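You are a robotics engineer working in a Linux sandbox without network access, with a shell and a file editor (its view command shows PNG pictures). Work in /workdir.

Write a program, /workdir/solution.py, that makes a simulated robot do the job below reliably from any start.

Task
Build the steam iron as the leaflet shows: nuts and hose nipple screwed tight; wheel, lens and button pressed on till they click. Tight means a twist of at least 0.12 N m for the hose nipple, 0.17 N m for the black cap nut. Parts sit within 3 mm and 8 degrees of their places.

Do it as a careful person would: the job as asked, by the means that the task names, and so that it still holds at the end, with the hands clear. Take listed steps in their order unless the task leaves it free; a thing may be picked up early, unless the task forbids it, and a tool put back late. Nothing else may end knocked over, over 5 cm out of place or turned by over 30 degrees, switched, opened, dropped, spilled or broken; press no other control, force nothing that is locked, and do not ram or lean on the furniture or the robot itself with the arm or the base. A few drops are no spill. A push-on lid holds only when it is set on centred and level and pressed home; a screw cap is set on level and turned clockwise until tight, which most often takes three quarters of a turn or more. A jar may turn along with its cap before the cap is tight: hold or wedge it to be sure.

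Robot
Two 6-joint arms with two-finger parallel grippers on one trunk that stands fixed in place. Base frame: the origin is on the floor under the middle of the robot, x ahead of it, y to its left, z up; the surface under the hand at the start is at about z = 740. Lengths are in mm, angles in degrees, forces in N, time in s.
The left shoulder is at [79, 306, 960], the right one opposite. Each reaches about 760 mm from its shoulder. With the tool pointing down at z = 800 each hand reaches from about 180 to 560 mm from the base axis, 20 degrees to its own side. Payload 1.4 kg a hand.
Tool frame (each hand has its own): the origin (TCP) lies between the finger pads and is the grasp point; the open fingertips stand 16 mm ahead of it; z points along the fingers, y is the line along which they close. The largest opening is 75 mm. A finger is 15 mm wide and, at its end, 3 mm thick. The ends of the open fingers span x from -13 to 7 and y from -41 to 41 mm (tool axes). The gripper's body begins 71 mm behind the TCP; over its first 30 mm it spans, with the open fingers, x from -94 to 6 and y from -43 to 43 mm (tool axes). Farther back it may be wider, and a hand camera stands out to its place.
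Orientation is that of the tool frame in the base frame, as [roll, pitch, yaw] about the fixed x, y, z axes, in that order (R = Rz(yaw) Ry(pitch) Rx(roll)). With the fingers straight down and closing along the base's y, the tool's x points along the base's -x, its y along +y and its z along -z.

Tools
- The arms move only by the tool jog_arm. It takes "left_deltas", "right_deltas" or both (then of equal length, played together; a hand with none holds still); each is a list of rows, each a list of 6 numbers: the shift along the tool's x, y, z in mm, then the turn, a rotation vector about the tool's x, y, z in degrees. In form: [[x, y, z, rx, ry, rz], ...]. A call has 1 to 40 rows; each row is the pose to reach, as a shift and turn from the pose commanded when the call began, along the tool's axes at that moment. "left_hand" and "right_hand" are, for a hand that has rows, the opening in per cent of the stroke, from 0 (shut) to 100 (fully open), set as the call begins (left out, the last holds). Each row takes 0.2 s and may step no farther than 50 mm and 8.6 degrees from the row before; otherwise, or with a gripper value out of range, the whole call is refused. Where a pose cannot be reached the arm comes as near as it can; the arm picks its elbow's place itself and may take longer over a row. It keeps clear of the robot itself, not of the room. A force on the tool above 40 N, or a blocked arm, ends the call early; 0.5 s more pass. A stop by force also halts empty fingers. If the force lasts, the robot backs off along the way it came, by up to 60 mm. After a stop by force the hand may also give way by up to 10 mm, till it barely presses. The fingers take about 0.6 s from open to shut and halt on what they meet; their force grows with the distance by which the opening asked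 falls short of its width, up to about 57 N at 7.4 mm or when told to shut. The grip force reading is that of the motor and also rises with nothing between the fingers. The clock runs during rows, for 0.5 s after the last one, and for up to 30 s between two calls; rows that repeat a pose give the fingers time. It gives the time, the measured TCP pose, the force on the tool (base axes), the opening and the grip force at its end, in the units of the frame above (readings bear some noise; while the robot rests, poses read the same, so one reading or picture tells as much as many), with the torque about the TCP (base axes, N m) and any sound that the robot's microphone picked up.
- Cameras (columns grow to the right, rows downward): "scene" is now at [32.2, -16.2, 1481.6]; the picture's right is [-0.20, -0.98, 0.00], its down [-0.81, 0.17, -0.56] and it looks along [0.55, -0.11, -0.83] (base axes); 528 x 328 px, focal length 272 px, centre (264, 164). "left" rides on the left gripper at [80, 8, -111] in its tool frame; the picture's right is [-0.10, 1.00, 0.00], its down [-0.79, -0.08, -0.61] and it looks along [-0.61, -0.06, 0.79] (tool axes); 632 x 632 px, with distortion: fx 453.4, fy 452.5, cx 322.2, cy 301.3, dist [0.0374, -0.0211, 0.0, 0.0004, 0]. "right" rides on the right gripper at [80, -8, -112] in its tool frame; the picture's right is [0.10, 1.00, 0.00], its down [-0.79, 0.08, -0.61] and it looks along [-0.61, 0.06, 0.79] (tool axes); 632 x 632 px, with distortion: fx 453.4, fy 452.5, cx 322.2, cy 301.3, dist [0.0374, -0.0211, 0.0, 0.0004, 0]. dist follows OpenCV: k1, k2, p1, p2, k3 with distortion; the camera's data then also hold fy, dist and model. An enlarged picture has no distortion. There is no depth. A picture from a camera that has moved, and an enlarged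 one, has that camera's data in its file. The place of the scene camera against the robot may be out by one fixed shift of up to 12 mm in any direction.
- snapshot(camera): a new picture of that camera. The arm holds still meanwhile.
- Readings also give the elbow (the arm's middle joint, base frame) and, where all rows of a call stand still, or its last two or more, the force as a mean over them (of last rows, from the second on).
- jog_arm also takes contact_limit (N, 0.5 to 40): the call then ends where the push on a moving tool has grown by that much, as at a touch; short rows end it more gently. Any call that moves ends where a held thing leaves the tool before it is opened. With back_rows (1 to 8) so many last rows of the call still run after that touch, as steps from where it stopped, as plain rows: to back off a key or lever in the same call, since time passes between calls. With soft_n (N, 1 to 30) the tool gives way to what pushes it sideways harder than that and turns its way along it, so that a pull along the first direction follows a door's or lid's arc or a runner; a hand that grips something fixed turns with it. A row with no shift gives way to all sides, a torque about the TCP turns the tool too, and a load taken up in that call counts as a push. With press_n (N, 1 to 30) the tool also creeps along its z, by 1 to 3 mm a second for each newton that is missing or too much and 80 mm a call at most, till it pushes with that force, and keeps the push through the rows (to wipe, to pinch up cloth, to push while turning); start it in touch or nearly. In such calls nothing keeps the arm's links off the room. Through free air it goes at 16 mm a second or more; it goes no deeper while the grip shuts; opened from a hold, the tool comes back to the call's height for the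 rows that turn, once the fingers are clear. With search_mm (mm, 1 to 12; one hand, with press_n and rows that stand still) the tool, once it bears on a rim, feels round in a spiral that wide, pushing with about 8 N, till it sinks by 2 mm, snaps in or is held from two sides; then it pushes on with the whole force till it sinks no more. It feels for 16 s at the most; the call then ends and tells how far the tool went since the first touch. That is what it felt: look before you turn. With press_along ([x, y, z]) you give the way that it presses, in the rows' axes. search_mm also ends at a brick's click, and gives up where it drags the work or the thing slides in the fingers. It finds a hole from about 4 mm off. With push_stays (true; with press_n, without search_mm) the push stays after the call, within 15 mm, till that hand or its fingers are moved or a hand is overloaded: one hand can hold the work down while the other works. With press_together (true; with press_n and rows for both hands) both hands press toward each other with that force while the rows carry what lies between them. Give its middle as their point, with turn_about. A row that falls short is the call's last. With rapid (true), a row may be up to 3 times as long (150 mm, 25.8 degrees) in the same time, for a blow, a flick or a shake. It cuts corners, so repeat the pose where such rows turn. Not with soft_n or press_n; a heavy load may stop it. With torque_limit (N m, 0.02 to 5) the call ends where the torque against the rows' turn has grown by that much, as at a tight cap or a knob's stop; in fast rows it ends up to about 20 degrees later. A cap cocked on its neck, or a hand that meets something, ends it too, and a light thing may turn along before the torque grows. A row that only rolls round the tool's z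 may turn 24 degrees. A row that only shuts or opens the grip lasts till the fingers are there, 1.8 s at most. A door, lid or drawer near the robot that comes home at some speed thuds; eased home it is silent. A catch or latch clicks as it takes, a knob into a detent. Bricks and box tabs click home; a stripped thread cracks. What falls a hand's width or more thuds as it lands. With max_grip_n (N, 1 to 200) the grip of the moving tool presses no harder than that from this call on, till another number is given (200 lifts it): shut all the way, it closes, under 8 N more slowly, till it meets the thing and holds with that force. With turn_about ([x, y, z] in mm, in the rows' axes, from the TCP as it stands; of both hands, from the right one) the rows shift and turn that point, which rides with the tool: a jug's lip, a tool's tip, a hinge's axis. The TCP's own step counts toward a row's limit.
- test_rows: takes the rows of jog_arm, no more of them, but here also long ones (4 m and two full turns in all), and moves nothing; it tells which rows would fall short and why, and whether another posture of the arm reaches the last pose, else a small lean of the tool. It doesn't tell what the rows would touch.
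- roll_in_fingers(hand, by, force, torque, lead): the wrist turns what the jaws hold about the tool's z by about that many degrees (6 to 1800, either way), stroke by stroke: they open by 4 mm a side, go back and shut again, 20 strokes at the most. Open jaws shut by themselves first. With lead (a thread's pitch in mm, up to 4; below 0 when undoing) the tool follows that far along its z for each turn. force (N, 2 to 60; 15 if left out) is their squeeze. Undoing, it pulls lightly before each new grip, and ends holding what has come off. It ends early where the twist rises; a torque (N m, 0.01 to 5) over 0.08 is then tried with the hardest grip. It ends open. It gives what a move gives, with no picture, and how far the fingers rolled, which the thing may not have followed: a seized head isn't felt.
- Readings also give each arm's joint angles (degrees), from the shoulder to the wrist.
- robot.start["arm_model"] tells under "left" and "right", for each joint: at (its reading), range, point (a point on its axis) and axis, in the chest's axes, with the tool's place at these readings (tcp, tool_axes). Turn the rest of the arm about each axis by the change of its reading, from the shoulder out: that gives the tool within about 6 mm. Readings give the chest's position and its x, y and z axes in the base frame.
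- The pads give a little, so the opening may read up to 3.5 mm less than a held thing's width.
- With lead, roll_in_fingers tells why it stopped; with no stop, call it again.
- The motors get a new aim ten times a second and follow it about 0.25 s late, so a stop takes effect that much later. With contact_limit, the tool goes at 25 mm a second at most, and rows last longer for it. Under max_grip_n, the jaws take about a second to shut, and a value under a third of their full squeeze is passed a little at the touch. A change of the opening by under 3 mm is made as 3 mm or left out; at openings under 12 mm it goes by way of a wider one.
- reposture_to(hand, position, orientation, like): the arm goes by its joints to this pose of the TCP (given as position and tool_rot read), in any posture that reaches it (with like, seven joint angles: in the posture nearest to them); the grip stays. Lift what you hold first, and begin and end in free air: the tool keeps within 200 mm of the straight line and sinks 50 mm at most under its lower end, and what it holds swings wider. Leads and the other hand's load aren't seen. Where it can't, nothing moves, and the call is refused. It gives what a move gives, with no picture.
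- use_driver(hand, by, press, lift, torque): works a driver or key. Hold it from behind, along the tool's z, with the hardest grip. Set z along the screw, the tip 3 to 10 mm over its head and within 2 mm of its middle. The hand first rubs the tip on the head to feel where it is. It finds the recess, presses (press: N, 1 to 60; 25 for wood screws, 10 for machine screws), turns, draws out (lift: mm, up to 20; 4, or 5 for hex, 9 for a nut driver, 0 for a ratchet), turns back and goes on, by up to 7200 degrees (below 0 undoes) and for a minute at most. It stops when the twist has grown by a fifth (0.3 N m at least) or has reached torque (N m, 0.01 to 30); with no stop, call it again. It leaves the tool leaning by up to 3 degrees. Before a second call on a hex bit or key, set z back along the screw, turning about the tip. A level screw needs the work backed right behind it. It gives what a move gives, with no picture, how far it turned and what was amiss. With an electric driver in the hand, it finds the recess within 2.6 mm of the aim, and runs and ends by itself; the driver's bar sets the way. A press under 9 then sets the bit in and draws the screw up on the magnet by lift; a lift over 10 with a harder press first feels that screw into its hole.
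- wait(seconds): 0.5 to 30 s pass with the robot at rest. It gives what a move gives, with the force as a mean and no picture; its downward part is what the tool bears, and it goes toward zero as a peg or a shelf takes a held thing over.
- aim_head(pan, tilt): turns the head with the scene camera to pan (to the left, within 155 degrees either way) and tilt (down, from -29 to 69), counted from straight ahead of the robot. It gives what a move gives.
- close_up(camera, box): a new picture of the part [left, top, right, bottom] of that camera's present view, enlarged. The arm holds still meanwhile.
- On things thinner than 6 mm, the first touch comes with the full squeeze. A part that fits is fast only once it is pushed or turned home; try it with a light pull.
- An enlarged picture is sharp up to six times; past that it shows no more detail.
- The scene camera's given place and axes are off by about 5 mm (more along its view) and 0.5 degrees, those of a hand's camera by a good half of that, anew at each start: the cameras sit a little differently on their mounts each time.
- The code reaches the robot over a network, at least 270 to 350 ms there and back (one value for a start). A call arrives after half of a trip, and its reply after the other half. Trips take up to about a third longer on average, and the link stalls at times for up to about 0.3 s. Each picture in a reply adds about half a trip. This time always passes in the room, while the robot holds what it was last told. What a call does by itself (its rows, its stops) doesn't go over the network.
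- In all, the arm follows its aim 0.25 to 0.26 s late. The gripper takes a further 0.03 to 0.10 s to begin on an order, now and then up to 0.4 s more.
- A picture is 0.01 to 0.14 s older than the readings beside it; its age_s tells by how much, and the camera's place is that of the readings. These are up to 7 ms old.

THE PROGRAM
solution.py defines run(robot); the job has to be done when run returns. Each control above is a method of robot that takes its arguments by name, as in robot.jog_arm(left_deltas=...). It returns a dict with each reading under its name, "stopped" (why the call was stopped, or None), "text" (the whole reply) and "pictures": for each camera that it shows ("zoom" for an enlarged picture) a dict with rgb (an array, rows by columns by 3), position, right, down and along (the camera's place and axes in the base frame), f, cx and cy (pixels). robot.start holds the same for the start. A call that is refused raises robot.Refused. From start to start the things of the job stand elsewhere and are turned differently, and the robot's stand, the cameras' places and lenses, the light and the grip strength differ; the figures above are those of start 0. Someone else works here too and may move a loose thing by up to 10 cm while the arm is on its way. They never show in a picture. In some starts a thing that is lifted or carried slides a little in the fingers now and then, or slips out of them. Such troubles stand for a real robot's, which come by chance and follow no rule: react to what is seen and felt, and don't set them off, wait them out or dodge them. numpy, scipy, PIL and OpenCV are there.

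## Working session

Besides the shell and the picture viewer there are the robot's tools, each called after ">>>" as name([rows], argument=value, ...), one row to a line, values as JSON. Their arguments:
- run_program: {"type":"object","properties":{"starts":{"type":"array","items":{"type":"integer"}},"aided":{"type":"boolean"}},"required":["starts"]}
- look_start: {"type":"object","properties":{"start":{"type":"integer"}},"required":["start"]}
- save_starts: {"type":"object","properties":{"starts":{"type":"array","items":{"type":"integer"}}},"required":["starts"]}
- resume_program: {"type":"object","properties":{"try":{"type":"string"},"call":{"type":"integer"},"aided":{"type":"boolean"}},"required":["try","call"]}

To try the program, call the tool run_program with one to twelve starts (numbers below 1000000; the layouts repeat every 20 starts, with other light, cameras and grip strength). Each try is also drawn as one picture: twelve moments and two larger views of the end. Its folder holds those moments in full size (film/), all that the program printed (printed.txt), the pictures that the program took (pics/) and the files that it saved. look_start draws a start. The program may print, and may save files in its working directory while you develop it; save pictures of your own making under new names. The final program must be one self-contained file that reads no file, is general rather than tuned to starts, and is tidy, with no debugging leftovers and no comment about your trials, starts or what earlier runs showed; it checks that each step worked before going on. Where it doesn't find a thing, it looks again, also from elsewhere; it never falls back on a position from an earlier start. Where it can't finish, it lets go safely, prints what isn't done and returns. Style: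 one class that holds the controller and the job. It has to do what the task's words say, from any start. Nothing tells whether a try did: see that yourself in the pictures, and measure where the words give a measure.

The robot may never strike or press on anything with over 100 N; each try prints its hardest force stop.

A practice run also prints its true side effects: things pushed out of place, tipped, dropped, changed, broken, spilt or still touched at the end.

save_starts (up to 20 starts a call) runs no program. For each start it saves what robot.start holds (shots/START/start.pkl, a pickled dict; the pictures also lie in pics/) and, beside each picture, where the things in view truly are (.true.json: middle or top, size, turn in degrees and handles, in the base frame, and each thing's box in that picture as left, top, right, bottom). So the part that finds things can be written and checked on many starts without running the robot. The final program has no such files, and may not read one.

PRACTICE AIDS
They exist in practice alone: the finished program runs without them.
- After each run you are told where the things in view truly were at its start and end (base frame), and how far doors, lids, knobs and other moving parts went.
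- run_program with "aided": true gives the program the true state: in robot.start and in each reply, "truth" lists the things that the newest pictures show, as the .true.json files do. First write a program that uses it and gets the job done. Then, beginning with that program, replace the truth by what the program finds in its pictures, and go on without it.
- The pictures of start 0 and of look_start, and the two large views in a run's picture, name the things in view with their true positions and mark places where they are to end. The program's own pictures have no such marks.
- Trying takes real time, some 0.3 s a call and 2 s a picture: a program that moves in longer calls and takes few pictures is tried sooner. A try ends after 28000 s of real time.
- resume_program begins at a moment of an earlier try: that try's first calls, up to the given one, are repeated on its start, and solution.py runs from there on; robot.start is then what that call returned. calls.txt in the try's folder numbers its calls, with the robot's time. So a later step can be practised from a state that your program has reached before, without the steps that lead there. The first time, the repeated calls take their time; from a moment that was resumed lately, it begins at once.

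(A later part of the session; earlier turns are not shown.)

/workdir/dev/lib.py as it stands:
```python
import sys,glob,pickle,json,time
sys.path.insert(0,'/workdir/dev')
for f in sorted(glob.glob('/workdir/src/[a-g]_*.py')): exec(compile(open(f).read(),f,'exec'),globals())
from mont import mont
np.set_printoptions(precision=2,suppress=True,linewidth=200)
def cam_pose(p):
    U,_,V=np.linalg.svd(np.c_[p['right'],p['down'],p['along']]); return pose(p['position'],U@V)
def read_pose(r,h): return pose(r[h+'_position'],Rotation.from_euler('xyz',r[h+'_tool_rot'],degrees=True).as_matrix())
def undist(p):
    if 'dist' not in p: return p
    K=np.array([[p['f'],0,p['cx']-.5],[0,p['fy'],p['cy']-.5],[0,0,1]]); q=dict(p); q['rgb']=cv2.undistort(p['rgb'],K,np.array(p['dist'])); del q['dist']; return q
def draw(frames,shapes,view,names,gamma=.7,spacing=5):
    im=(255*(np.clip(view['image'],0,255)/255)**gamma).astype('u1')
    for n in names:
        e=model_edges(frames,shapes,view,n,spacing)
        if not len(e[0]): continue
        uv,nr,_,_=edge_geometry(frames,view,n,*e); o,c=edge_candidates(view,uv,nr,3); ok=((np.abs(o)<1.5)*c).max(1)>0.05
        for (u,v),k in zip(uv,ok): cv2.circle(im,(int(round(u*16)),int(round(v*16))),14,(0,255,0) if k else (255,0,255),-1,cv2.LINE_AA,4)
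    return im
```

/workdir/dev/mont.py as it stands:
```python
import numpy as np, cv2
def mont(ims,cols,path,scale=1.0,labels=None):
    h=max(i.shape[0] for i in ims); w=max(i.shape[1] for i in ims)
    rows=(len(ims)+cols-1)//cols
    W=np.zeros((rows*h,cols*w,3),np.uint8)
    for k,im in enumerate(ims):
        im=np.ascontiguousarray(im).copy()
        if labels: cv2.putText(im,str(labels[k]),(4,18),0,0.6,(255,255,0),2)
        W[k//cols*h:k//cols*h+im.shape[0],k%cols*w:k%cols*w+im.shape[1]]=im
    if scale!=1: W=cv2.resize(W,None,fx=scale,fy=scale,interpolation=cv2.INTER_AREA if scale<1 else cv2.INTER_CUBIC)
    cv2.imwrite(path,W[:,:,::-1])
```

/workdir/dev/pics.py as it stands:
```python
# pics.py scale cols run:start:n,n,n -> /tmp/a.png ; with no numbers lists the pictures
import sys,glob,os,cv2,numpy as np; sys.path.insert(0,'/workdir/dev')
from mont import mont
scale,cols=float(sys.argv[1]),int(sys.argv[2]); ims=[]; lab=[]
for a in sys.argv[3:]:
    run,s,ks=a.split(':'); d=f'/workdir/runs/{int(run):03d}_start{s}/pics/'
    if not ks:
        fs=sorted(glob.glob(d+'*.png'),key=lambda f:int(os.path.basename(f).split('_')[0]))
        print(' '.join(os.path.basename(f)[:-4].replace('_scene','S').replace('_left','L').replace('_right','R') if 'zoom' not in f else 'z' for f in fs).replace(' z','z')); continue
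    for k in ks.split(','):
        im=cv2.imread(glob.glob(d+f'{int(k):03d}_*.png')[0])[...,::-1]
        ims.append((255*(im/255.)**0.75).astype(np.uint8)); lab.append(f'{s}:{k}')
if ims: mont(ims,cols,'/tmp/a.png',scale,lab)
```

```bash
cd /workdir; cat dev/exam.py dev/exam2.py dev/exam3.py; cat src/g_rescue.py; sed -n 110,193p src/z_dev.py
```

```text
from lib import *
def load(run,s,k):
    d=f'/workdir/runs/{int(run):03d}_start{s}'; L=pickle.load(open(f'{d}/exam{int(k):02d}.pkl','rb'))
    files=[f for f in sorted(glob.glob(d+'/pics/*.png'),key=lambda f:int(f.split('/')[-1].split('_')[0])) if not f.split('/')[-1].startswith('000_')]
    V=[make_view(dict(src,rgb=cv2.imread(files[src['index']])[...,::-1]),fr) for src,fr in L['views']]
    shapes={n:SHAPES[kind_of(n)] for n in L['names']}; shapes[L['hand']]=gripper_shape(75)
    return dict(L,V=V,shapes=shapes)
def evaluate(L,guesses=None):
    name,hand,views=L['name'],L['hand'],L['V']; out=[]
    for T,flat in guesses or L['guesses']:
        frames,support,_=fit({**L['frames'],name:(None,T)},L['shapes'],[(v,name) for v in views],{hand:L['prior'],name:resting_doubt(T,flat)},[(v,[name]) for v in views])
        share=sum(s*c/(c+15) for s,c in support)/len(views)
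        out.append((share,frames,flat,support))
    return sorted(out,key=lambda r:-r[0])
def tile(L,frames):
    ims=[draw(frames,L['shapes'],v,[L['name']]) for v in L['V']]
    return np.hstack([np.pad(i,((0,max(632-i.shape[0],0)),(0,0),(0,0)))[:632] for i in ims])
if __name__=='__main__':
    ims=[];lab=[]
    for a in sys.argv[3:]:
        run,s,ks=a.split(':')
        for k in ks.split(','):
            L=load(run,s,k); t=time.time(); R=evaluate(L)
            print(s,k,L['name'],'%.1fs'%(time.time()-t),[(round(r[0],2),round(np.degrees(lean_of(r[1][L['name']][1]))),bool(r[2])) for r in R[:6]])
            ims.append(tile(L,R[0][1])); lab.append(f'{s}:{k}')
    mont(ims,int(sys.argv[2]),'/tmp/a.png',float(sys.argv[1]),lab)
from exam import *
for a in sys.argv[1:]:
    run,s,ks=a.split(':')
    for k in ks.split(','):
        L=load(run,s,k); R=evaluate(L)
        S=np.array([r[3] for r in R]); usual=np.median(S[:,:,1],0)
        print(s,k,L['name'],usual)
        for base in (None,0.2,0.3):
            sc=[r[0] for r in R] if base is None else base+((S[:,:,0]-base)*S[:,:,1]/(usual+15)).mean(1)
            o=np.argsort(sc)[::-1]; seen=[];out=[]
            for i in o:
                l=round(np.degrees(lean_of(R[i][1][L['name']][1])))
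                key=(round(l/12),bool(R[i][2]))
                if key not in seen: seen.append(key); out.append('%.2f:%d%s'%(sc[i],l,'F'*int(R[i][2])))
            print('   ',base,out[:7])
# the real examine + set_upright planning on a saved exam
import sys,pickle,glob,os,time; sys.path.insert(0,'/workdir'); os.chdir('/tmp')
import solution as S, numpy as np, cv2
class R:
    class Refused(Exception): pass
def job(run,s,k):
    d=f'/workdir/runs/{int(run):03d}_start{s}'; L=pickle.load(open(f'{d}/exam{int(k):02d}.pkl','rb'))
    files=[f for f in sorted(glob.glob(d+'/pics/*.png'),key=lambda f:int(f.split('/')[-1].split('_')[0])) if not f.split('/')[-1].startswith('000_')]
    V=[S.make_view(dict(src,rgb=cv2.imread(files[src['index']])[...,::-1]),fr) for src,fr in L['views']]
    states=sorted(glob.glob(d+'/state_*.pkl'),key=lambda f:int(f.split('_c')[-1][:-4]))
    first=int(files[L['views'][0][0]['index']].split('/')[-1].split('_')[0])
    st=pickle.load(open([f for f in states if int(f.split('_c')[-1][:-4])<=first+2][-1],'rb'))
    class J(S.IronBuilder):
        def log(s,*a): print('  ',*[np.round(x,2).tolist() if isinstance(x,(float,np.ndarray)) else x for x in a])
        def keep(s,*a): pass
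        def truth_of(s,n): print('   truly',[(t['centre'],t.get('tilt'),t['yaw'],t['foot_top_z']) for t in (L['known']['things'] if isinstance(L['known'],dict) else L['known']) if S.kind_of(n) in t['name']])
        def approach(s,*a): return L['hand']
        def tool(s,hand,error=None): return L['frames'][hand][1] if error is None else super().tool(hand,error)
        def snapshot(s,h): s.views[h]=V[0]; s.q=V[1:]
        def enlarge(s,*a): return s.q.pop(0)
        def look(s,*a): return True
        def grasp(s,hand,name,grip,width): print('   grasp',hand,(s.where(name)@grip)[:3,2:].T.round(2).tolist(),width)
        def stop_over(s,*a): pass
    r=R(); r.start=pickle.load(open(f'/workdir/shots/{int(s)%20}/start.pkl','rb')); j=J(r); j.__dict__.update(st)
    j.fixtures=[((S.ROBOT,S.TRAY,S.LEAFLET,S.RIB)[k],T) for k,T in st['fix']]
    j.frames=dict(L['frames']); j.shapes={n:S.SHAPES[S.kind_of(n)] for n in L['names']}
    for n in j.shapes: j.doubts.setdefault(n,np.eye(6))
    return j,L,V
if __name__=='__main__':
  for a in sys.argv[1:]:
    run,s,ks=a.split(':')
    for k in ks.split(','):
        j,L,V=job(run,s,k); t=time.time(); print('==',s,k)
        if j.examine(L['name'],L['guesses']):
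            try: j.set_upright(L['name'])
            except RuntimeError as e: print('   !!',e)
        print('   cpu %.0f'%(time.time()-t))


# ----------------------------------------------------------------------------- parts that have fallen

# The parts that are the same upside down.
REVERSIBLE = ('plate', 'fuse', 'spacer', 'post', 'washer')
# Where a long part can be pinched, however it lies: the point, axes whose y the fingers close along, width and cost.
PINCHES = {
    'element': [((68, y, z), turn(2, np.pi / 2), 15.8, cost) for y in (-21, 0, 21) for z, cost in ((17.5, 0), (21, 4))]
    + [((68, 0, z), np.eye(3), 66, cost) for z, cost in ((11, 0), (20.5, 4))],
    'plate': [((x, 0, 8), np.eye(3), 51.7, 0) for x in range(-48, 49, 16)]
    + [((0, y, 8), np.eye(3), 14, 5) for y in (-19, 19)],
    'cover': [((x, 0, 44), np.eye(3), 37.7, 0) for x in range(-50, 51, 25)],
    'handle': [((x, 0, z), turn(0, roll), width, cost) for x in range(-50, 31, 20)
               for z, roll, width, cost in ((12, 0, 27.8, 0), (12, np.pi / 2, 22, 0), (20, 0, 27.8, 4))],
}


def tints_of(kind):
    """The colours that a part may show in some light."""
    tints = set(SWATCHES[kind]) - {'ground'}
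    return tints.union(*(pair for pair in ({'steel', 'white'}, {'dark', 'black'}) if pair & tints))


def middle_of(shape):
    return (shape['skin'].min(0) + shape['skin'].max(0)) / 2


def radius_of(shape):
    return np.linalg.norm(shape['skin'] - middle_of(shape), axis=1).max()


def lying(shape, R, point):
    """The pose of a shape that is turned by R and rests on a floor, with its middle over a point of that."""
    return pose([*(point - R @ middle_of(shape))[:2], point[2] - (shape['skin'] @ R[2]).min()], R)


def attitudes(kind, yaws):
    """The turns with which a part may have come to lie, and whether it then lies on a flat floor."""
    if kind in LONG:
        leans = [(turn(0, roll) @ turn(1, pitch), roll == pitch == 0)
                 for roll in np.radians((0, -12, 12, -25, 25)) for pitch in np.radians((0, -11, 11))]
        leans += [(turn(0, roll), False) for roll in np.radians((90, 270) if kind in REVERSIBLE else (90, 180, 270))]
        return [(turn(2, yaw) @ R, flat) for R, flat in leans for yaw in yaws]
    half = kind in REVERSIBLE
    leans = [(0, 360, True), (90, 15, True), (0, 360, False), (30, 60, False), (65, 45, False)]
    leans += [] if half else [(180, 360, True), (150, 90, False), (115, 60, False)]
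    return [(turn(2, np.radians(yaw)) @ turn(1, np.radians(lean)), flat) for lean, step, flat in leans
            for yaw in range(0, 180 if half and lean == 90 else 360, step)]


def resting_doubt(T, flat):
    """The covariance, in its own axes, of a part that lies on a flat floor or leans on something."""
    back = block_diag(T[:3, :3].T, T[:3, :3].T)
    return back @ (spread(4, 4, 0.1, 0.05, 0.05, 5) if flat else spread(6, 6, 8, 7, 7, 6)) @ back.T


def support_along(world, eye, target):
    """The height of the first solid that a ray meets on its way down to a target on the floor."""
    for z in np.arange(STUD_TOP, 0, -3) + target[2]:
        if distance(world['solids'], (eye + (target - eye) * (eye[2] - z) / (eye[2] - target[2]))[None], 1) < 0:
            return z
    return target[2]


def covering_poses(view, camera, evidence, kind, pixel, floor):
    """The poses of a part near a pixel of a map, by how well its silhouette covers the evidence: score, pose, flat."""
    shape, eye, found = SHAPES[kind], camera[:3, 3], []
    half, reach = int(1.5 * radius_of(shape)) + 6, int(0.5 * radius_of(shape)) + 3
    window = cv2.getRectSubPix(evidence, (2 * (half + reach) + 1,) * 2, tuple(map(float, pixel)))

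    def at(R, uv):
        height = apply(lying(shape, R, UP * floor), middle_of(shape))[2]
        point = eye + (map_points(uv[1], uv[0]) - eye) * (eye[2] - height) / (eye[2] - TRAY_FLOOR)
        return lying(shape, R, np.r_[point[:2], floor])

    for R, flat in attitudes(kind, np.radians(range(0, 360, 10))):
        mask = np.zeros((2 * half + 1,) * 2, np.float32)
        paint(mask, view, camera, at(R, pixel), shape, 1, pixel - half)
        rim = cv2.dilate(mask, np.ones((9, 9), np.uint8)) - mask
        _, score, _, shift = cv2.minMaxLoc(cv2.matchTemplate(window, mask / mask.sum() - rim / rim.sum(), cv2.TM_CCORR))
        found.append((score, at(R, pixel + shift - reach), flat))
    return sorted(found, key=lambda guess: -guess[0])


def peaks(evidence, radius, count):
    """The pixels about which the evidence is densest."""
    dense, found = cv2.GaussianBlur(evidence, (0, 0), radius / 2.5), []
    for _ in range(count):
        pixel = cv2.minMaxLoc(dense)[3]
        found.append(np.array(pixel))
        cv2.circle(dense, pixel, int(1.2 * radius) + 8, 0, -1)
    return found


@functools.lru_cache(None)
def clutches(kind):
    """The tool poses in a part's frame by which it can be picked up from any side, with widths and costs."""
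    pinches = PINCHES.get(kind)
    if pinches is None:
        skin = SHAPES[kind]['skin']
        radii = np.hypot(skin[:, 0], skin[:, 1])
        widest = skin[radii > radii.max() - 0.5, 2]
        pinches = [((0, 0, (widest.min() + widest.max()) / 2), turn(2, yaw), 2 * radii.max(), 0)
                   for yaw in np.radians(range(0, 180, 15))]
        pinches += [(middle_of(SHAPES[kind]), turn(0, np.pi / 2), np.ptp(skin[:, 2]), 0)] * (kind != 'washer')
    skews = np.radians((0, -12, 12, -24, 24) if kind in LONG else (0,))
    found = [(pose(point, R @ turn(1, angle) @ turn(2, flip) @ turn(0, skew)) @ pose(UP * width / 2 * abs(skew) - PAD),
              width, cost + 20 * skew ** 2) for point, R, width, cost in pinches
             for angle in np.radians(range(0, 360, 6)) for flip in (0, np.pi) for skew in skews]
    return [np.array(column) for column in zip(*found)]


def releases(kind, grip, width):
    """The poses over a floor at z = 0 in which a held part can be let go: with costs and whether it then stands."""
    shape, gripper = SHAPES[kind], gripper_shape(round(opening_for(width, 4)), FLARE)['skin']
    axis, lean = unit(np.cross(UP, grip[:3, 2])), np.pi - lean_of(grip)
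    reach = np.abs(shape['skin'] @ np.cross(axis, UP)).max()
    tipping = np.arctan2(reach, middle_of(shape)[2])
    options = []
    if kind in LONG or abs(grip[2, 1]) < 0.5:
        options += [(share * 0.7 * tipping, 6 * share ** 2, True) for share in (0, 0.33, 0.67, 1)]
    if kind not in LONG or kind == 'handle' and abs(axis[0]) > 0.9:
        options += [(np.radians(90 + over), 20 + (over / 8) ** 2, False)
                    for over in (0, 8, 16) + (30, 38) * (kind in LONG)]
    for angle, cost, stands in options:
        T = lying(shape, Rotation.from_rotvec(axis * angle).as_matrix(), np.zeros(3))
        heights = apply(T @ grip, gripper)[:, 2]
        rise = max(0, 1.5 - heights.min(), 6.5 - heights[gripper[:, 2] < -30].min())
        if rise < 8 and (angle <= lean or not stands):
            yield lifted(T, rise), cost + rise / 3 + (lean - angle) ** 2, stands
        self.shift_iron()
        for kind in [DROPS[k] for k in rng.permutation(len(DROPS))][:NDROP]:
            try:
                name = [n for n in self.loose() if kind_of(n) == kind][0]
                taking = self.takings(name)
                costs = {hand: taking[hand] + 2 * rng.random(taking[hand].shape) for hand in SIDE}
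                cost, hand, hold, spin = min((c.min(), hand, *np.unravel_index(c.argmin(), c.shape)) for hand, c in costs.items())
                self.log('DROP TEST', name, cost, hand, hold)
                if cost > 12:
                    continue
                self.take(hand, name, hold, spin)
                goal = self.tool(hand)
                goal = pose(np.r_[(self.where(IRON)[:2, 3] - self.where(name)[:2, 3]) * rng.uniform(0, 0.9), rng.uniform(60, 170)]) @ goal
                goal = self.aloft(hand, nudged(goal, np.r_[0, 0, 0, np.radians(rng.normal(0, 7 if kind in LONG else 14, 3))]), 0)
                self.travel(hand, goal)
                self.jog(hand, [self.command[hand]] * 2, 75)
                self.trouble_at = self.tool(hand)[:3, 3]
                self.friction[hand], self.friction_doubt[hand] = self.unladen.pop(hand)
                self.forget(name)
                others = [n for n in self.loose() if kind_of(n) == kind]
                self.survey()
                self.truth_of(name)
                self.begin()
                for n in [n for n in self.loose() if kind_of(n) == kind and n not in self.disturbed]:
                    self.frames[n] = ('elsewhere', self.frames[n][1])
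                    self.frames['elsewhere'] = (None, np.eye(4))
                self.log('RECOVERED', self.part_for(KINDS.index(kind)))
                self.truth_of(name)
            except (RuntimeError, self.robot.Refused) as trouble:
                self.log('SETBACK', trouble)
                self.free_hands()
                self.put_aside()
            for n in self.shapes:
                if self.frames[n][0] == 'elsewhere':
                    self.frames[n] = (None, self.frames[n][1])
            self.survey() if name not in self.shapes else 0
        for hand in SIDE:
            self.park(hand)

    def choose_station(self):
        t = time.time()
        T = super().choose_station()
        now = self.where(IRON)
        self.log('station', now[:2, 3], np.degrees(yaw_of(now)), '->', T[:2, 3], np.degrees(yaw_of(T)), 'edge', self.edge[0, 3], time.time() - t)
        return T

    def find_mounts(self):
        if not self.robot.start['clock']:
            return super().find_mounts()
        import base64, zlib
        state = min((pickle.loads(zlib.decompress(base64.b64decode(x))) for x in STATES),
                    key=lambda state: np.abs(np.array(state['key']) - [self.reading[h + '_position'] for h in SIDE]).max())
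        self.__dict__.update(state)
        if 'station' not in state and self.done:
            self.station = level((0, 0, 0), 0) if FLAT else self.where(IRON)
        self.shapes = {name: SHAPES[kind_of(name)] for name in state['names']}
        self.fixtures = [((ROBOT, TRAY, LEAFLET, RIB)[k], T) for k, T in state['fix']]
        self.known = None
        self.log('resumed', np.array(state['key']) - [self.reading[h + '_position'] for h in SIDE])

    def begin(self):
        index = self.done
        if getattr(self, 'saved', None) != self.calls:
            self.saved = self.calls
            state = {k: v for k, v in self.__dict__.items() if k not in ('robot', 'file', 'shapes', 'fixtures', 'views', 'reading', 'known')}
            state['names'] = list(self.shapes)
            state['fix'] = [([ROBOT, TRAY, LEAFLET, RIB].index(s) if 0 else [id(x) for x in (ROBOT, TRAY, LEAFLET, RIB)].index(id(s)), T) for s, T in self.fixtures]
            state['views'] = {c: {k: v[k] for k in ('f', 'centre', 'frame', 'size')} for c, v in self.views.items()}
            state['key'] = [list(self.reading[h + '_position']) for h in SIDE]
            pickle.dump(state, open('state_%02d_c%d.pkl' % (index, self.calls), 'wb'))
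            if index >= STOP_AT:
                raise ZeroDivisionError('stop')


TALK, STOP_AT, FLAT, DROPS, NDROP = True, 99, False, (), 4


def run(robot):
    job = Dev(robot)
    try:
        job.drop_test() if DROPS else job.build()
    except Exception as trouble:
        job.log(traceback.format_exc())
        print('FAILED at step', job.done, repr(trouble)[:150])
```

```bash
cd /workdir/dev; python3 exam.py 0.6 1 030:131:2,4,7 2>&1 | tail; grep -n "def draw" -A16 lib.py
```

```text
131 2 fuse 2 2.5s [(0.39, 90, True), (0.38, 90, True), (0.28, 90, True), (0.28, 70, False), (0.26, 58, False), (0.25, 24, False)]
131 4 fuse 2 2.5s [(0.34, 90, True), (0.31, 90, True), (0.27, 25, False), (0.26, 70, False), (0.25, 90, True), (0.24, 71, False)]
131 7 fuse 2 2.6s [(0.4, 15, False), (0.25, 90, True), (0.24, 90, True), (0.24, 90, True), (0.24, 89, False), (0.23, 35, False)]
12:def draw(frames,shapes,view,names,gamma=.7,spacing=5):
13-    im=(255*(np.clip(view['image'],0,255)/255)**gamma).astype('u1')
14-    for n in names:
15-        e=model_edges(frames,shapes,view,n,spacing)
16-        if not len(e[0]): continue
17-        uv,nr,_,_=edge_geometry(frames,view,n,*e); o,c=edge_candidates(view,uv,nr,3); ok=((np.abs(o)<1.5)*c).max(1)>0.05
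18-        for (u,v),k in zip(uv,ok): cv2.circle(im,(int(round(u*16)),int(round(v*16))),14,(0,255,0) if k else (255,0,255),-1,cv2.LINE_AA,4)
19-    return im
```

View /tmp/a.png

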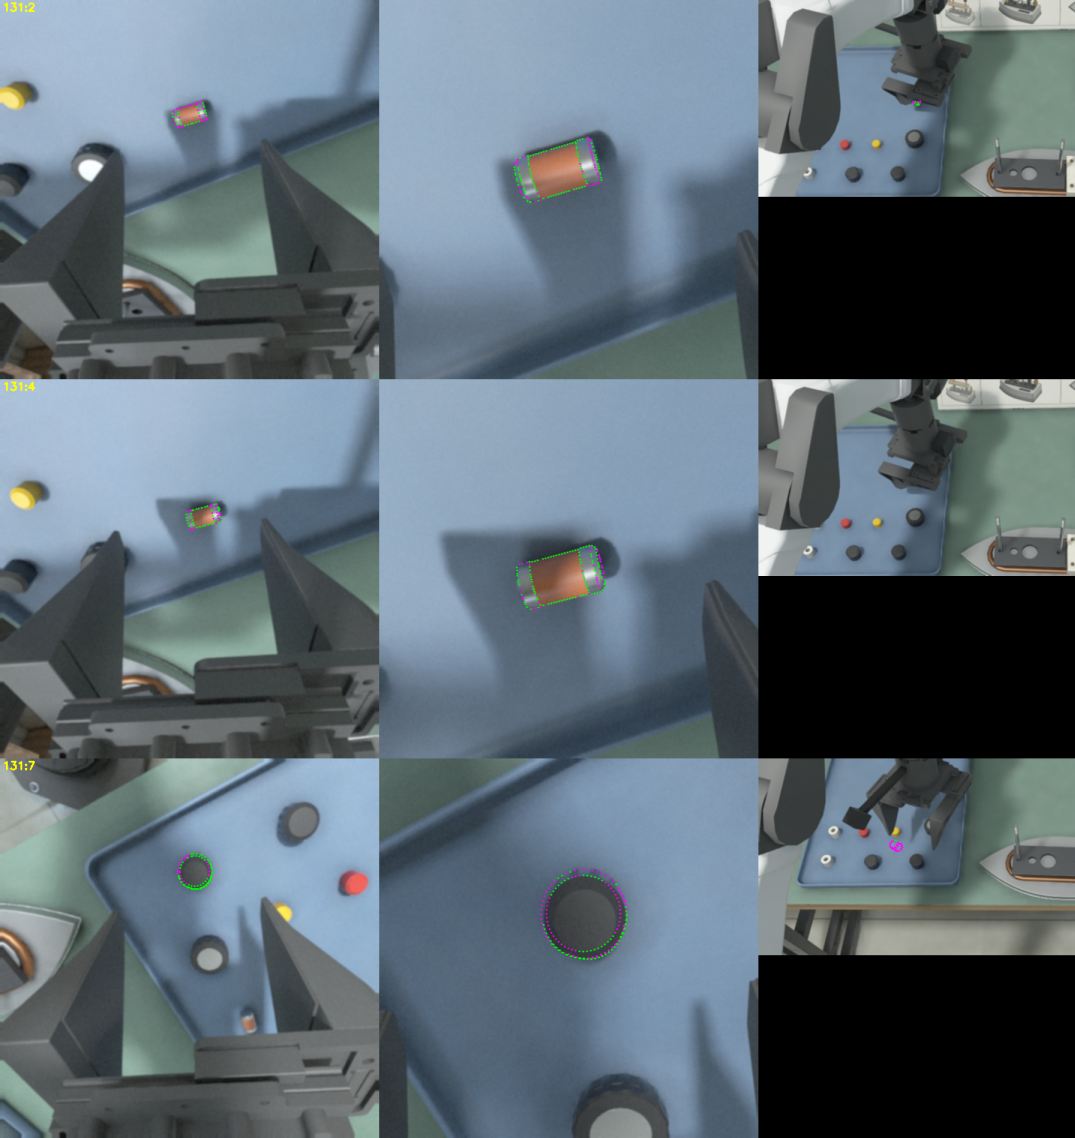

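```bash
cd /workdir; ls runs/*/exam*.pkl | sed 's/exam.*//' | uniq -c; cat dev/lib.py | head -12; grep -E "SETBACK|search|survey (therm)|rake|examine|upright|stop |way therm" runs/030_start144/log.txt | cut -c1-300 | head -30
```

```text
      8 runs/018_start15/
     19 runs/018_start2/
      1 runs/019_start11/
      1 runs/019_start17/
      1 runs/019_start3/
      1 runs/019_start8/
      4 runs/020_start11/
      8 runs/020_start17/
      8 runs/020_start3/
     12 runs/020_start8/
      3 runs/021_start100/
      1 runs/021_start101/
      2 runs/021_start106/
      1 runs/021_start109/
      2 runs/021_start112/
      1 runs/021_start114/
     15 runs/021_start115/
      2 runs/021_start116/
      3 runs/022_start101/
      2 runs/023_start120/
      2 runs/023_start123/
      1 runs/028_start131/
      2 runs/030_start126/
     76 runs/030_start131/
      2 runs/030_start132/
      1 runs/030_start140/
      1 runs/030_start141/
import sys,glob,pickle,json,time
sys.path.insert(0,'/workdir/dev')
for f in sorted(glob.glob('/workdir/src/[a-g]_*.py')): exec(compile(open(f).read(),f,'exec'),globals())
from mont import mont
np.set_printoptions(precision=2,suppress=True,linewidth=200)
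def cam_pose(p):
    U,_,V=np.linalg.svd(np.c_[p['right'],p['down'],p['along']]); return pose(p['position'],U@V)
def read_pose(r,h): return pose(r[h+'_position'],Rotation.from_euler('xyz',r[h+'_tool_rot'],degrees=True).as_matrix())
def undist(p):
    if 'dist' not in p: return p
    K=np.array([[p['f'],0,p['cx']-.5],[0,p['fy'],p['cy']-.5],[0,0,1]]); q=dict(p); q['rgb']=cv2.undistort(p['rgb'],K,np.array(p['dist'])); del q['dist']; return q
def draw(frames,shapes,view,names,gamma=.7,spacing=5):
  14.4 c16 survey thermostat [(0.62, [675.0, 404.0]), (0.25, [675.0, 404.0]), (0.2, [675.0, 404.0])]
 237.4 c117 SETBACK 2 the seat of the fuse cannot be reached with this hold ('put', 'fuse', 'left', np.int64(0)) 
 247.4 c130 survey thermostat [(0.63, [675.0, 404.0]), (0.23, [675.0, 404.0]), (0.21, [675.0, 404.0])]
 326.7 c175 way thermostat 3 4.86 left 6 21
 343.8 c181 SETBACK 3 the thermostat is not seen where it was ('take', 'thermostat', 'left', np.int64(6)) 
 355.9 c194 survey thermostat [(0.09, [739.0, 357.0])]
 364.6 c204 search thermostat 3 [(-0.2, [749.0, -142.0, 751.0]), (-0.22, [769.0, -145.0, 752.0]), (-0.18, [224.0, 319.0, 746.0]), (-0.24, [809.0, -147.0, 761.0]), (-0.16, [231.0, 261.0, 746.0]), (-0.2, [242.0, 355.0, 746.0]), (-0.23, [690.0, -348.0, 746.0]), (-0.25, [675.0, -408.0, 751.0])]
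 376.4 c207 search thermostat 3 [(-0.24, [620.0, 404.0, 761.0]), (-0.26, [621.0, 412.0, 761.0]), (-0.25, [624.0, 408.0, 761.0]), (-0.16, [693.0, -106.0, 751.0]), (-0.24, [594.0, 394.0, 759.0]), (-0.24, [612.0, 388.0, 752.0]), (-0.22, [580.0, 365.0, 771.0]), (-0.13, [620.0, -126.0, 746.0])]
 383.5 c210 search thermostat 3 [(-0.13, [614.0, -143.0, 751.0]), (-0.14, [607.0, -138.0, 746.0]), (-0.1, [541.0, -100.0, 746.0]), (-0.15, [612.0, -143.0, 746.0]), (-0.03, [389.0, -48.0, 746.0]), (-0.03, [448.0, -41.0, 746.0]), (-0.11, [605.0, -122.0, 751.0]), (-0.12, [596.0, -118.0, 760.0])]
 391.5 c213 search thermostat 3 [(-0.32, [621.0, 555.0, 780.0]), (-0.33, [717.0, 527.0, 780.0]), (-0.15, [248.0, 213.0, 761.0]), (-0.18, [253.0, 300.0, 761.0]), (-0.33, [656.0, 579.0, 751.0]), (-0.34, [729.0, 561.0, 752.0]), (-0.17, [238.0, 231.0, 746.0]), (-0.0, [412.0, 2.0, 746.0])]
 399.9 c216 search thermostat 3 [(-0.24, [543.0, -456.0, 746.0]), (-0.24, [545.0, -452.0, 752.0]), (-0.25, [538.0, -443.0, 761.0]), (-0.21, [555.0, -391.0, 746.0]), (-0.21, [474.0, -399.0, 746.0]), (-0.26, [565.0, -441.0, 752.0]), (-0.16, [622.0, -253.0, 752.0]), (-0.25, [546.0, -456.0, 746.0])]
 410.0 c220 search thermostat 3 [(-0.35, [833.0, 538.0, 751.0]), (-0.25, [665.0, 418.0, 751.0]), (-0.35, [812.0, 552.0, 751.0]), (-0.37, [830.0, 555.0, 751.0]), (-0.33, [798.0, 538.0, 751.0]), (-0.33, [799.0, 540.0, 752.0]), (-0.36, [841.0, 546.0, 751.0]), (-0.23, [645.0, 424.0, 752.0])]
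 410.0 c220 SETBACK 3 no thermostat was found () 
 418.5 c233 survey thermostat [(0.09, [740.0, 357.0])]
 427.0 c243 search thermostat 3 [(-0.23, [822.0, -145.0, 746.0]), (-0.2, [244.0, 355.0, 746.0]), (-0.2, [785.0, -140.0, 780.0]), (-0.16, [707.0, -117.0, 746.0]), (-0.18, [242.0, 351.0, 761.0]), (-0.21, [825.0, -149.0, 752.0]), (-0.22, [752.0, -267.0, 746.0]), (-0.16, [235.0, 252.0, 746.0])]
 438.7 c246 search thermostat 3 [(-0.15, [311.0, 282.0, 751.0]), (-0.13, [612.0, -119.0, 746.0]), (-0.25, [607.0, 395.0, 761.0]), (-0.24, [654.0, 378.0, 752.0]), (-0.03, [356.0, -48.0, 740.0]), (-0.16, [322.0, 277.0, 752.0]), (-0.13, [599.0, -128.0, 768.0]), (-0.15, [323.0, 295.0, 752.0])]
 445.8 c249 search thermostat 3 [(-0.13, [615.0, -143.0, 751.0]), (-0.14, [612.0, -136.0, 752.0]), (-0.02, [392.0, -52.0, 746.0]), (-0.03, [447.0, -42.0, 746.0]), (-0.1, [574.0, -115.0, 751.0]), (-0.15, [609.0, -129.0, 761.0]), (-0.08, [544.0, 70.0, 746.0]), (-0.12, [595.0, -120.0, 760.0])]
 453.9 c252 search thermostat 3 [(-0.33, [652.0, 539.0, 746.0]), (-0.18, [252.0, 300.0, 761.0]), (-0.15, [247.0, 212.0, 761.0]), (-0.17, [246.0, 306.0, 761.0]), (-0.16, [264.0, 278.0, 780.0]), (-0.33, [672.0, 567.0, 751.0]), (-0.33, [736.0, 539.0, 752.0]), (-0.33, [649.0, 563.0, 751.0])]
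 462.3 c255 search thermostat 3 [(-0.24, [556.0, -442.0, 746.0]), (-0.25, [559.0, -454.0, 761.0]), (-0.26, [551.0, -450.0, 752.0]), (-0.25, [564.0, -444.0, 752.0]), (-0.21, [470.0, -396.0, 746.0]), (-0.23, [560.0, -436.0, 761.0]), (-0.21, [553.0, -400.0, 746.0]), (-0.17, [622.0, -255.0, 752.0])]
 472.2 c259 search thermostat 3 [(-0.33, [834.0, 498.0, 751.0]), (-0.25, [658.0, 423.0, 751.0]), (-0.35, [821.0, 547.0, 752.0]), (-0.22, [596.0, 391.0, 746.0]), (-0.23, [643.0, 416.0, 751.0]), (-0.25, [653.0, 411.0, 761.0]), (-0.13, [390.0, 258.0, 746.0]), (-0.16, [512.0, 301.0, 746.0])]
 472.2 c259 SETBACK 3 no thermostat was found () 
 480.9 c272 survey thermostat [(0.09, [739.0, 357.0])]
 489.3 c282 search thermostat 3 [(-0.18, [226.0, 312.0, 746.0]), (-0.17, [699.0, -115.0, 746.0]), (-0.2, [771.0, -142.0, 746.0]), (-0.23, [803.0, -144.0, 761.0]), (-0.29, [820.0, -355.0, 751.0]), (-0.25, [672.0, -409.0, 746.0]), (-0.24, [759.0, -304.0, 746.0]), (-0.24, [533.0, -435.0, 780.0])]
 503.8 c285 search thermostat 3 [(-0.12, [230.0, 158.0, 746.0]), (-0.11, [238.0, 161.0, 752.0]), (-0.13, [212.0, 165.0, 746.0]), (-0.11, [236.0, 162.0, 751.0]), (-0.14, [209.0, 166.0, 746.0]), (-0.12, [230.0, 152.0, 752.0]), (-0.03, [427.0, 49.0, 740.0]), (-0.09, [243.0, 114.0, 746.0])]
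 508.2 c288 search thermostat 3 [(-0.12, [227.0, 158.0, 746.0]), (-0.11, [221.0, 154.0, 761.0]), (-0.13, [212.0, 162.0, 752.0]), (-0.1, [233.0, 169.0, 761.0]), (-0.13, [210.0, 163.0, 746.0]), (-0.14, [227.0, 165.0, 761.0]), (-0.12, [234.0, 150.0, 752.0]), (-0.08, [542.0, -40.0, 746.0])]
 518.6 c291 search thermostat 3 [(-0.03, [416.0, 43.0, 753.0]), (-0.01, [415.0, 44.0, 759.0]), (-0.02, [412.0, 48.0, 752.0]), (-0.05, [423.0, 61.0, 780.0]), (-0.03, [422.0, 41.0, 783.0]), (-0.04, [414.0, 66.0, 759.0]), (-0.16, [515.0, 276.0, 746.0]), (-0.04, [423.0, 66.0, 752.0])]
 532.9 c295 search thermostat 3 [(-0.18, [587.0, -308.0, 746.0]), (-0.17, [586.0, -291.0, 746.0]), (-0.2, [594.0, -315.0, 752.0]), (-0.18, [580.0, -310.0, 761.0]), (-0.17, [582.0, -308.0, 765.0]), (-0.18, [580.0, -307.0, 756.0]), (-0.2, [580.0, -309.0, 752.0]), (-0.21, [244.0, -376.0, 746.0])]
 545.5 c299 search thermostat 3 [(-0.23, [582.0, 403.0, 754.0]), (-0.23, [599.0, 412.0, 740.0]), (-0.21, [580.0, 369.0, 766.0]), (-0.25, [591.0, 419.0, 763.0]), (-0.24, [634.0, 406.0, 740.0]), (-0.21, [561.0, 407.0, 788.0]), (-0.23, [581.0, 406.0, 756.0]), (-0.22, [629.0, 411.0, 752.0])]
 545.5 c299 SETBACK 3 no thermostat was found () 
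 554.1 c312 survey thermostat [(0.09, [732.0, 354.0])]
```

View /workdir/runs/030_start144/film.png

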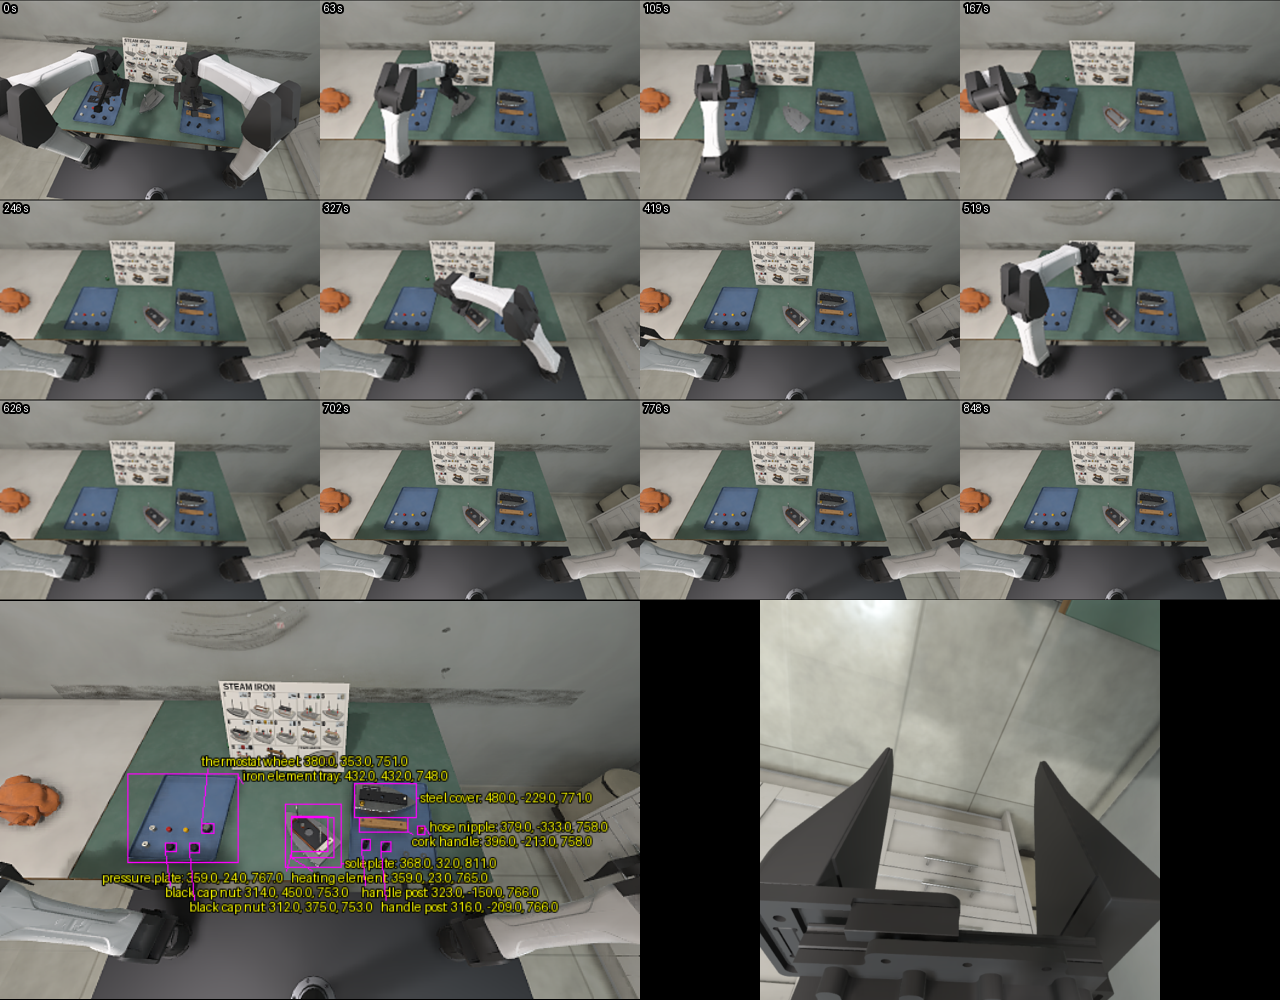

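```bash
cd /workdir; grep -nE " c(17[4-9]|18[0-3]) " runs/030_start144/log.txt | cut -c1-280; python3 dev/pics.py 1 3 030:144: | cut -c1-900; cat runs/030_start144/calls.txt | sed -n 175,184p | cut -c1-200
```

```text
180: 326.7 c175   look 28 1.0s [0.82 0.85] right hand moved [-0.62 -0.22 -0.97  0.2   0.23 -0.12] sole0:0.83/265 elem0:0.77/194 plat0:0.79/190 hand0:0.76/35 post0:0.88/16 fuse0:0.85/33 sole1:0.82/385 elem1:0.81/255 plat1:0.84/443 fuse1:0.79/95 sole2:0.80/210 elem2:0.71/180 plat2:
181: 326.7 c175 check fuse 2 0.47 [-1.31 -0.6 ] False
182: 326.7 c175 way thermostat 3 4.86 left 6 21
183: 337.1 c176    drive right 35 left deg [0.08, 0.65, 0.02, 0.17, -0.07, 0.14] mm [ 1.05  1.44 -3.3 ] F [2.8, -6.4, 1.8] w 18.60 q [-77, 15, 92, 70, 0, -1]
184: 343.8 c177    drive left 27 left deg [0.21, 0.54, -0.49, 0.12, 0.1, -0.12] mm [-0.45  4.05 -2.5 ] F [-0.4, 0.7, 3.8] w 19.50 q [12, 64, 53, 26, 17, 21]
185: 343.8 c178   look 29 0.1s [0.04] left hand moved [ 0.16  1.65 -0.64  0.09 -0.12  0.03] ther0:0.04/146
186: 343.8 c178   look 30 0.1s [0.04] left hand moved [ 0.02  0.42 -0.68  0.02 -0.07  0.01] ther0:0.04/146
187: 343.8 c181   look 31 0.7s [0.05] left hand moved [ 0.32  2.52 -4.91  0.05 -0.03  0.05] ther0:0.05/155 ther1:0.04/366 ther2:0.08/79
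188: 343.8 c181   look 32 1.0s [0.05] left hand moved [-0.32  1.37 -5.08  0.05  0.05  0.05] ther0:0.05/155 ther1:0.04/366 ther2:0.08/79
189: 343.8 c181 SETBACK 3 the thermostat is not seen where it was ('take', 'thermostat', 'left', np.int64(6)) 
190: 347.7 c182    drive left 1 left deg [0.0, -0.08, 0.07, 0.0, 0.0, 0.0] mm [-0.37  0.05  0.35] F [-0.5, -0.1, -0.6] w 19.50 q [12, 65, 52, 26, 17, 21]
000S 000L 000R 010Szzzzzzzz 021L 023L 043L 046L 057L 063Lzz 073Lzz 078Lzz 085Lzz 092L 099L 105Lzz 111Lzz 116Lzz 124Lzz 129L 136L 141L 147Szzzzzzzz 159R 161R 169R 172Rzz 181Rzz 186Rzz 194Rzz 202Rzz 208L 209Lzz 217Szzzzzzzz 227Szzzzzzzz 237Rz 240Rz 244Rz 247Rz 252Lz 258Szzzzzzzz 268Szzzzzzzz 278Rz 281Rz 285Rz 288Rz 292Lz 299Szzzzzzzz 309Szzzzzzzz 319Lz 322Lz 326Lz 330Rz 334Lz 341Szzzzzzzz 351Szzzzzzzz 361Lz 364Lz 367Lz 372Rz 376Lz 383Szzzzzzzz 393Szzzzzzzz 403Lz 406Lz 409Lz 414Rz 418Lz 424Szzzzzzzz 434Szzzzzzzz 444Lz 447Lz 450Lz 455Rz 459Lz 465Szzzzzzzz 475Szzzzzzzz 485Lz 488Lz 491Lz 496Rz 500Lz
175 328.0 s close_up
176 337.1 s jog_arm
177 343.8 s jog_arm
178 344.1 s snapshot
179 344.7 s snapshot
180 345.2 s close_up
181 345.7 s close_up
182 347.7 s jog_arm
183 348.7 s jog_arm
184 354.5 s jog_arm
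```

```bash
cd /workdir; python3 dev/pics.py 0.6 3 030:144:151,152,155,221,222,225,208,210,211
```

```text
Traceback (most recent call last):
  File "/workdir/dev/pics.py", line 11, in <module>
    im=cv2.imread(glob.glob(d+f'{int(k):03d}_*.png')[0])[...,::-1]
                  ~~~~~~~~~~~~~~~~~~~~~~~~~~~~~~~~~~^^^
IndexError: list index out of range
```

View /tmp/a.png

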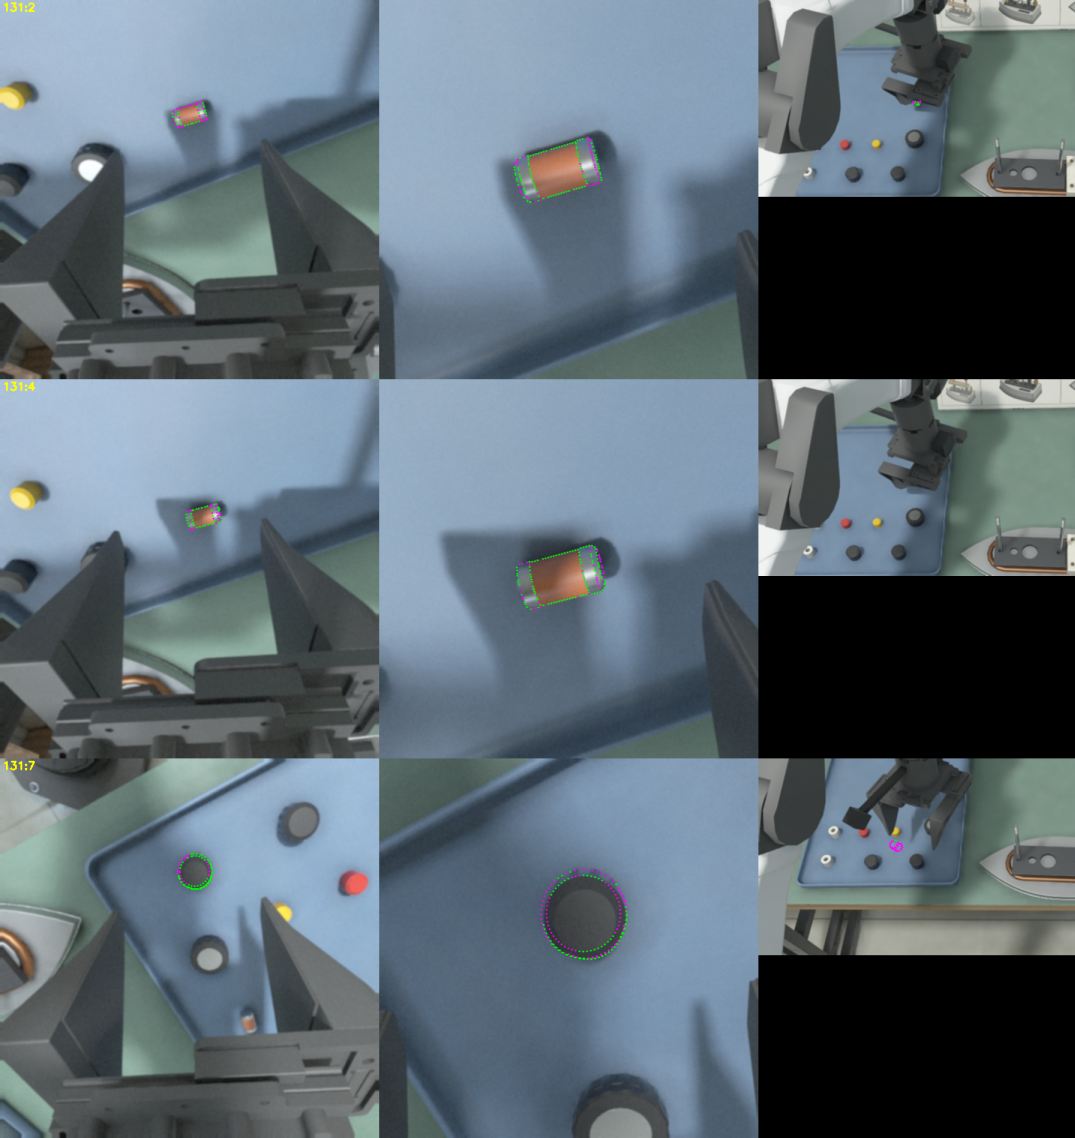

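```bash
cd /workdir; ls runs/030_start144/pics | grep png | sort -n | awk -F_ '$1>=146 && $1<=228' | paste -sd' ' | sed 's/.png//g'; python3 - <<'E'
import sys,glob,os,cv2,numpy as np; sys.path.insert(0,'/workdir/dev')
from mont import mont
fs=sorted(glob.glob('/workdir/runs/030_start144/pics/*.png'),key=lambda f:int(os.path.basename(f).split('_')[0]))
idx=lambda k:[i for i,f in enumerate(fs) if os.path.basename(f).startswith('%03d_'%k)][0]
sel=fs[idx(147)+1:idx(147)+9]+fs[idx(217)+1:idx(217)+9]
mont([cv2.imread(f)[...,::-1] for f in sel],4,'/tmp/a.png',0.7,[os.path.basename(f) for f in sel])
E
```

```text
147_scene 148_zoom 149_zoom 150_zoom 151_zoom 152_zoom 153_zoom 154_zoom 155_zoom 159_right 161_right 169_right 172_right 173_zoom 174_zoom 181_right 182_zoom 183_zoom 186_right 187_zoom 188_zoom 194_right 195_zoom 196_zoom 202_right 204_zoom 205_zoom 208_left 209_left 211_zoom 212_zoom 217_scene 218_zoom 219_zoom 220_zoom 221_zoom 222_zoom 223_zoom 224_zoom 225_zoom 227_scene 228_zoom
```

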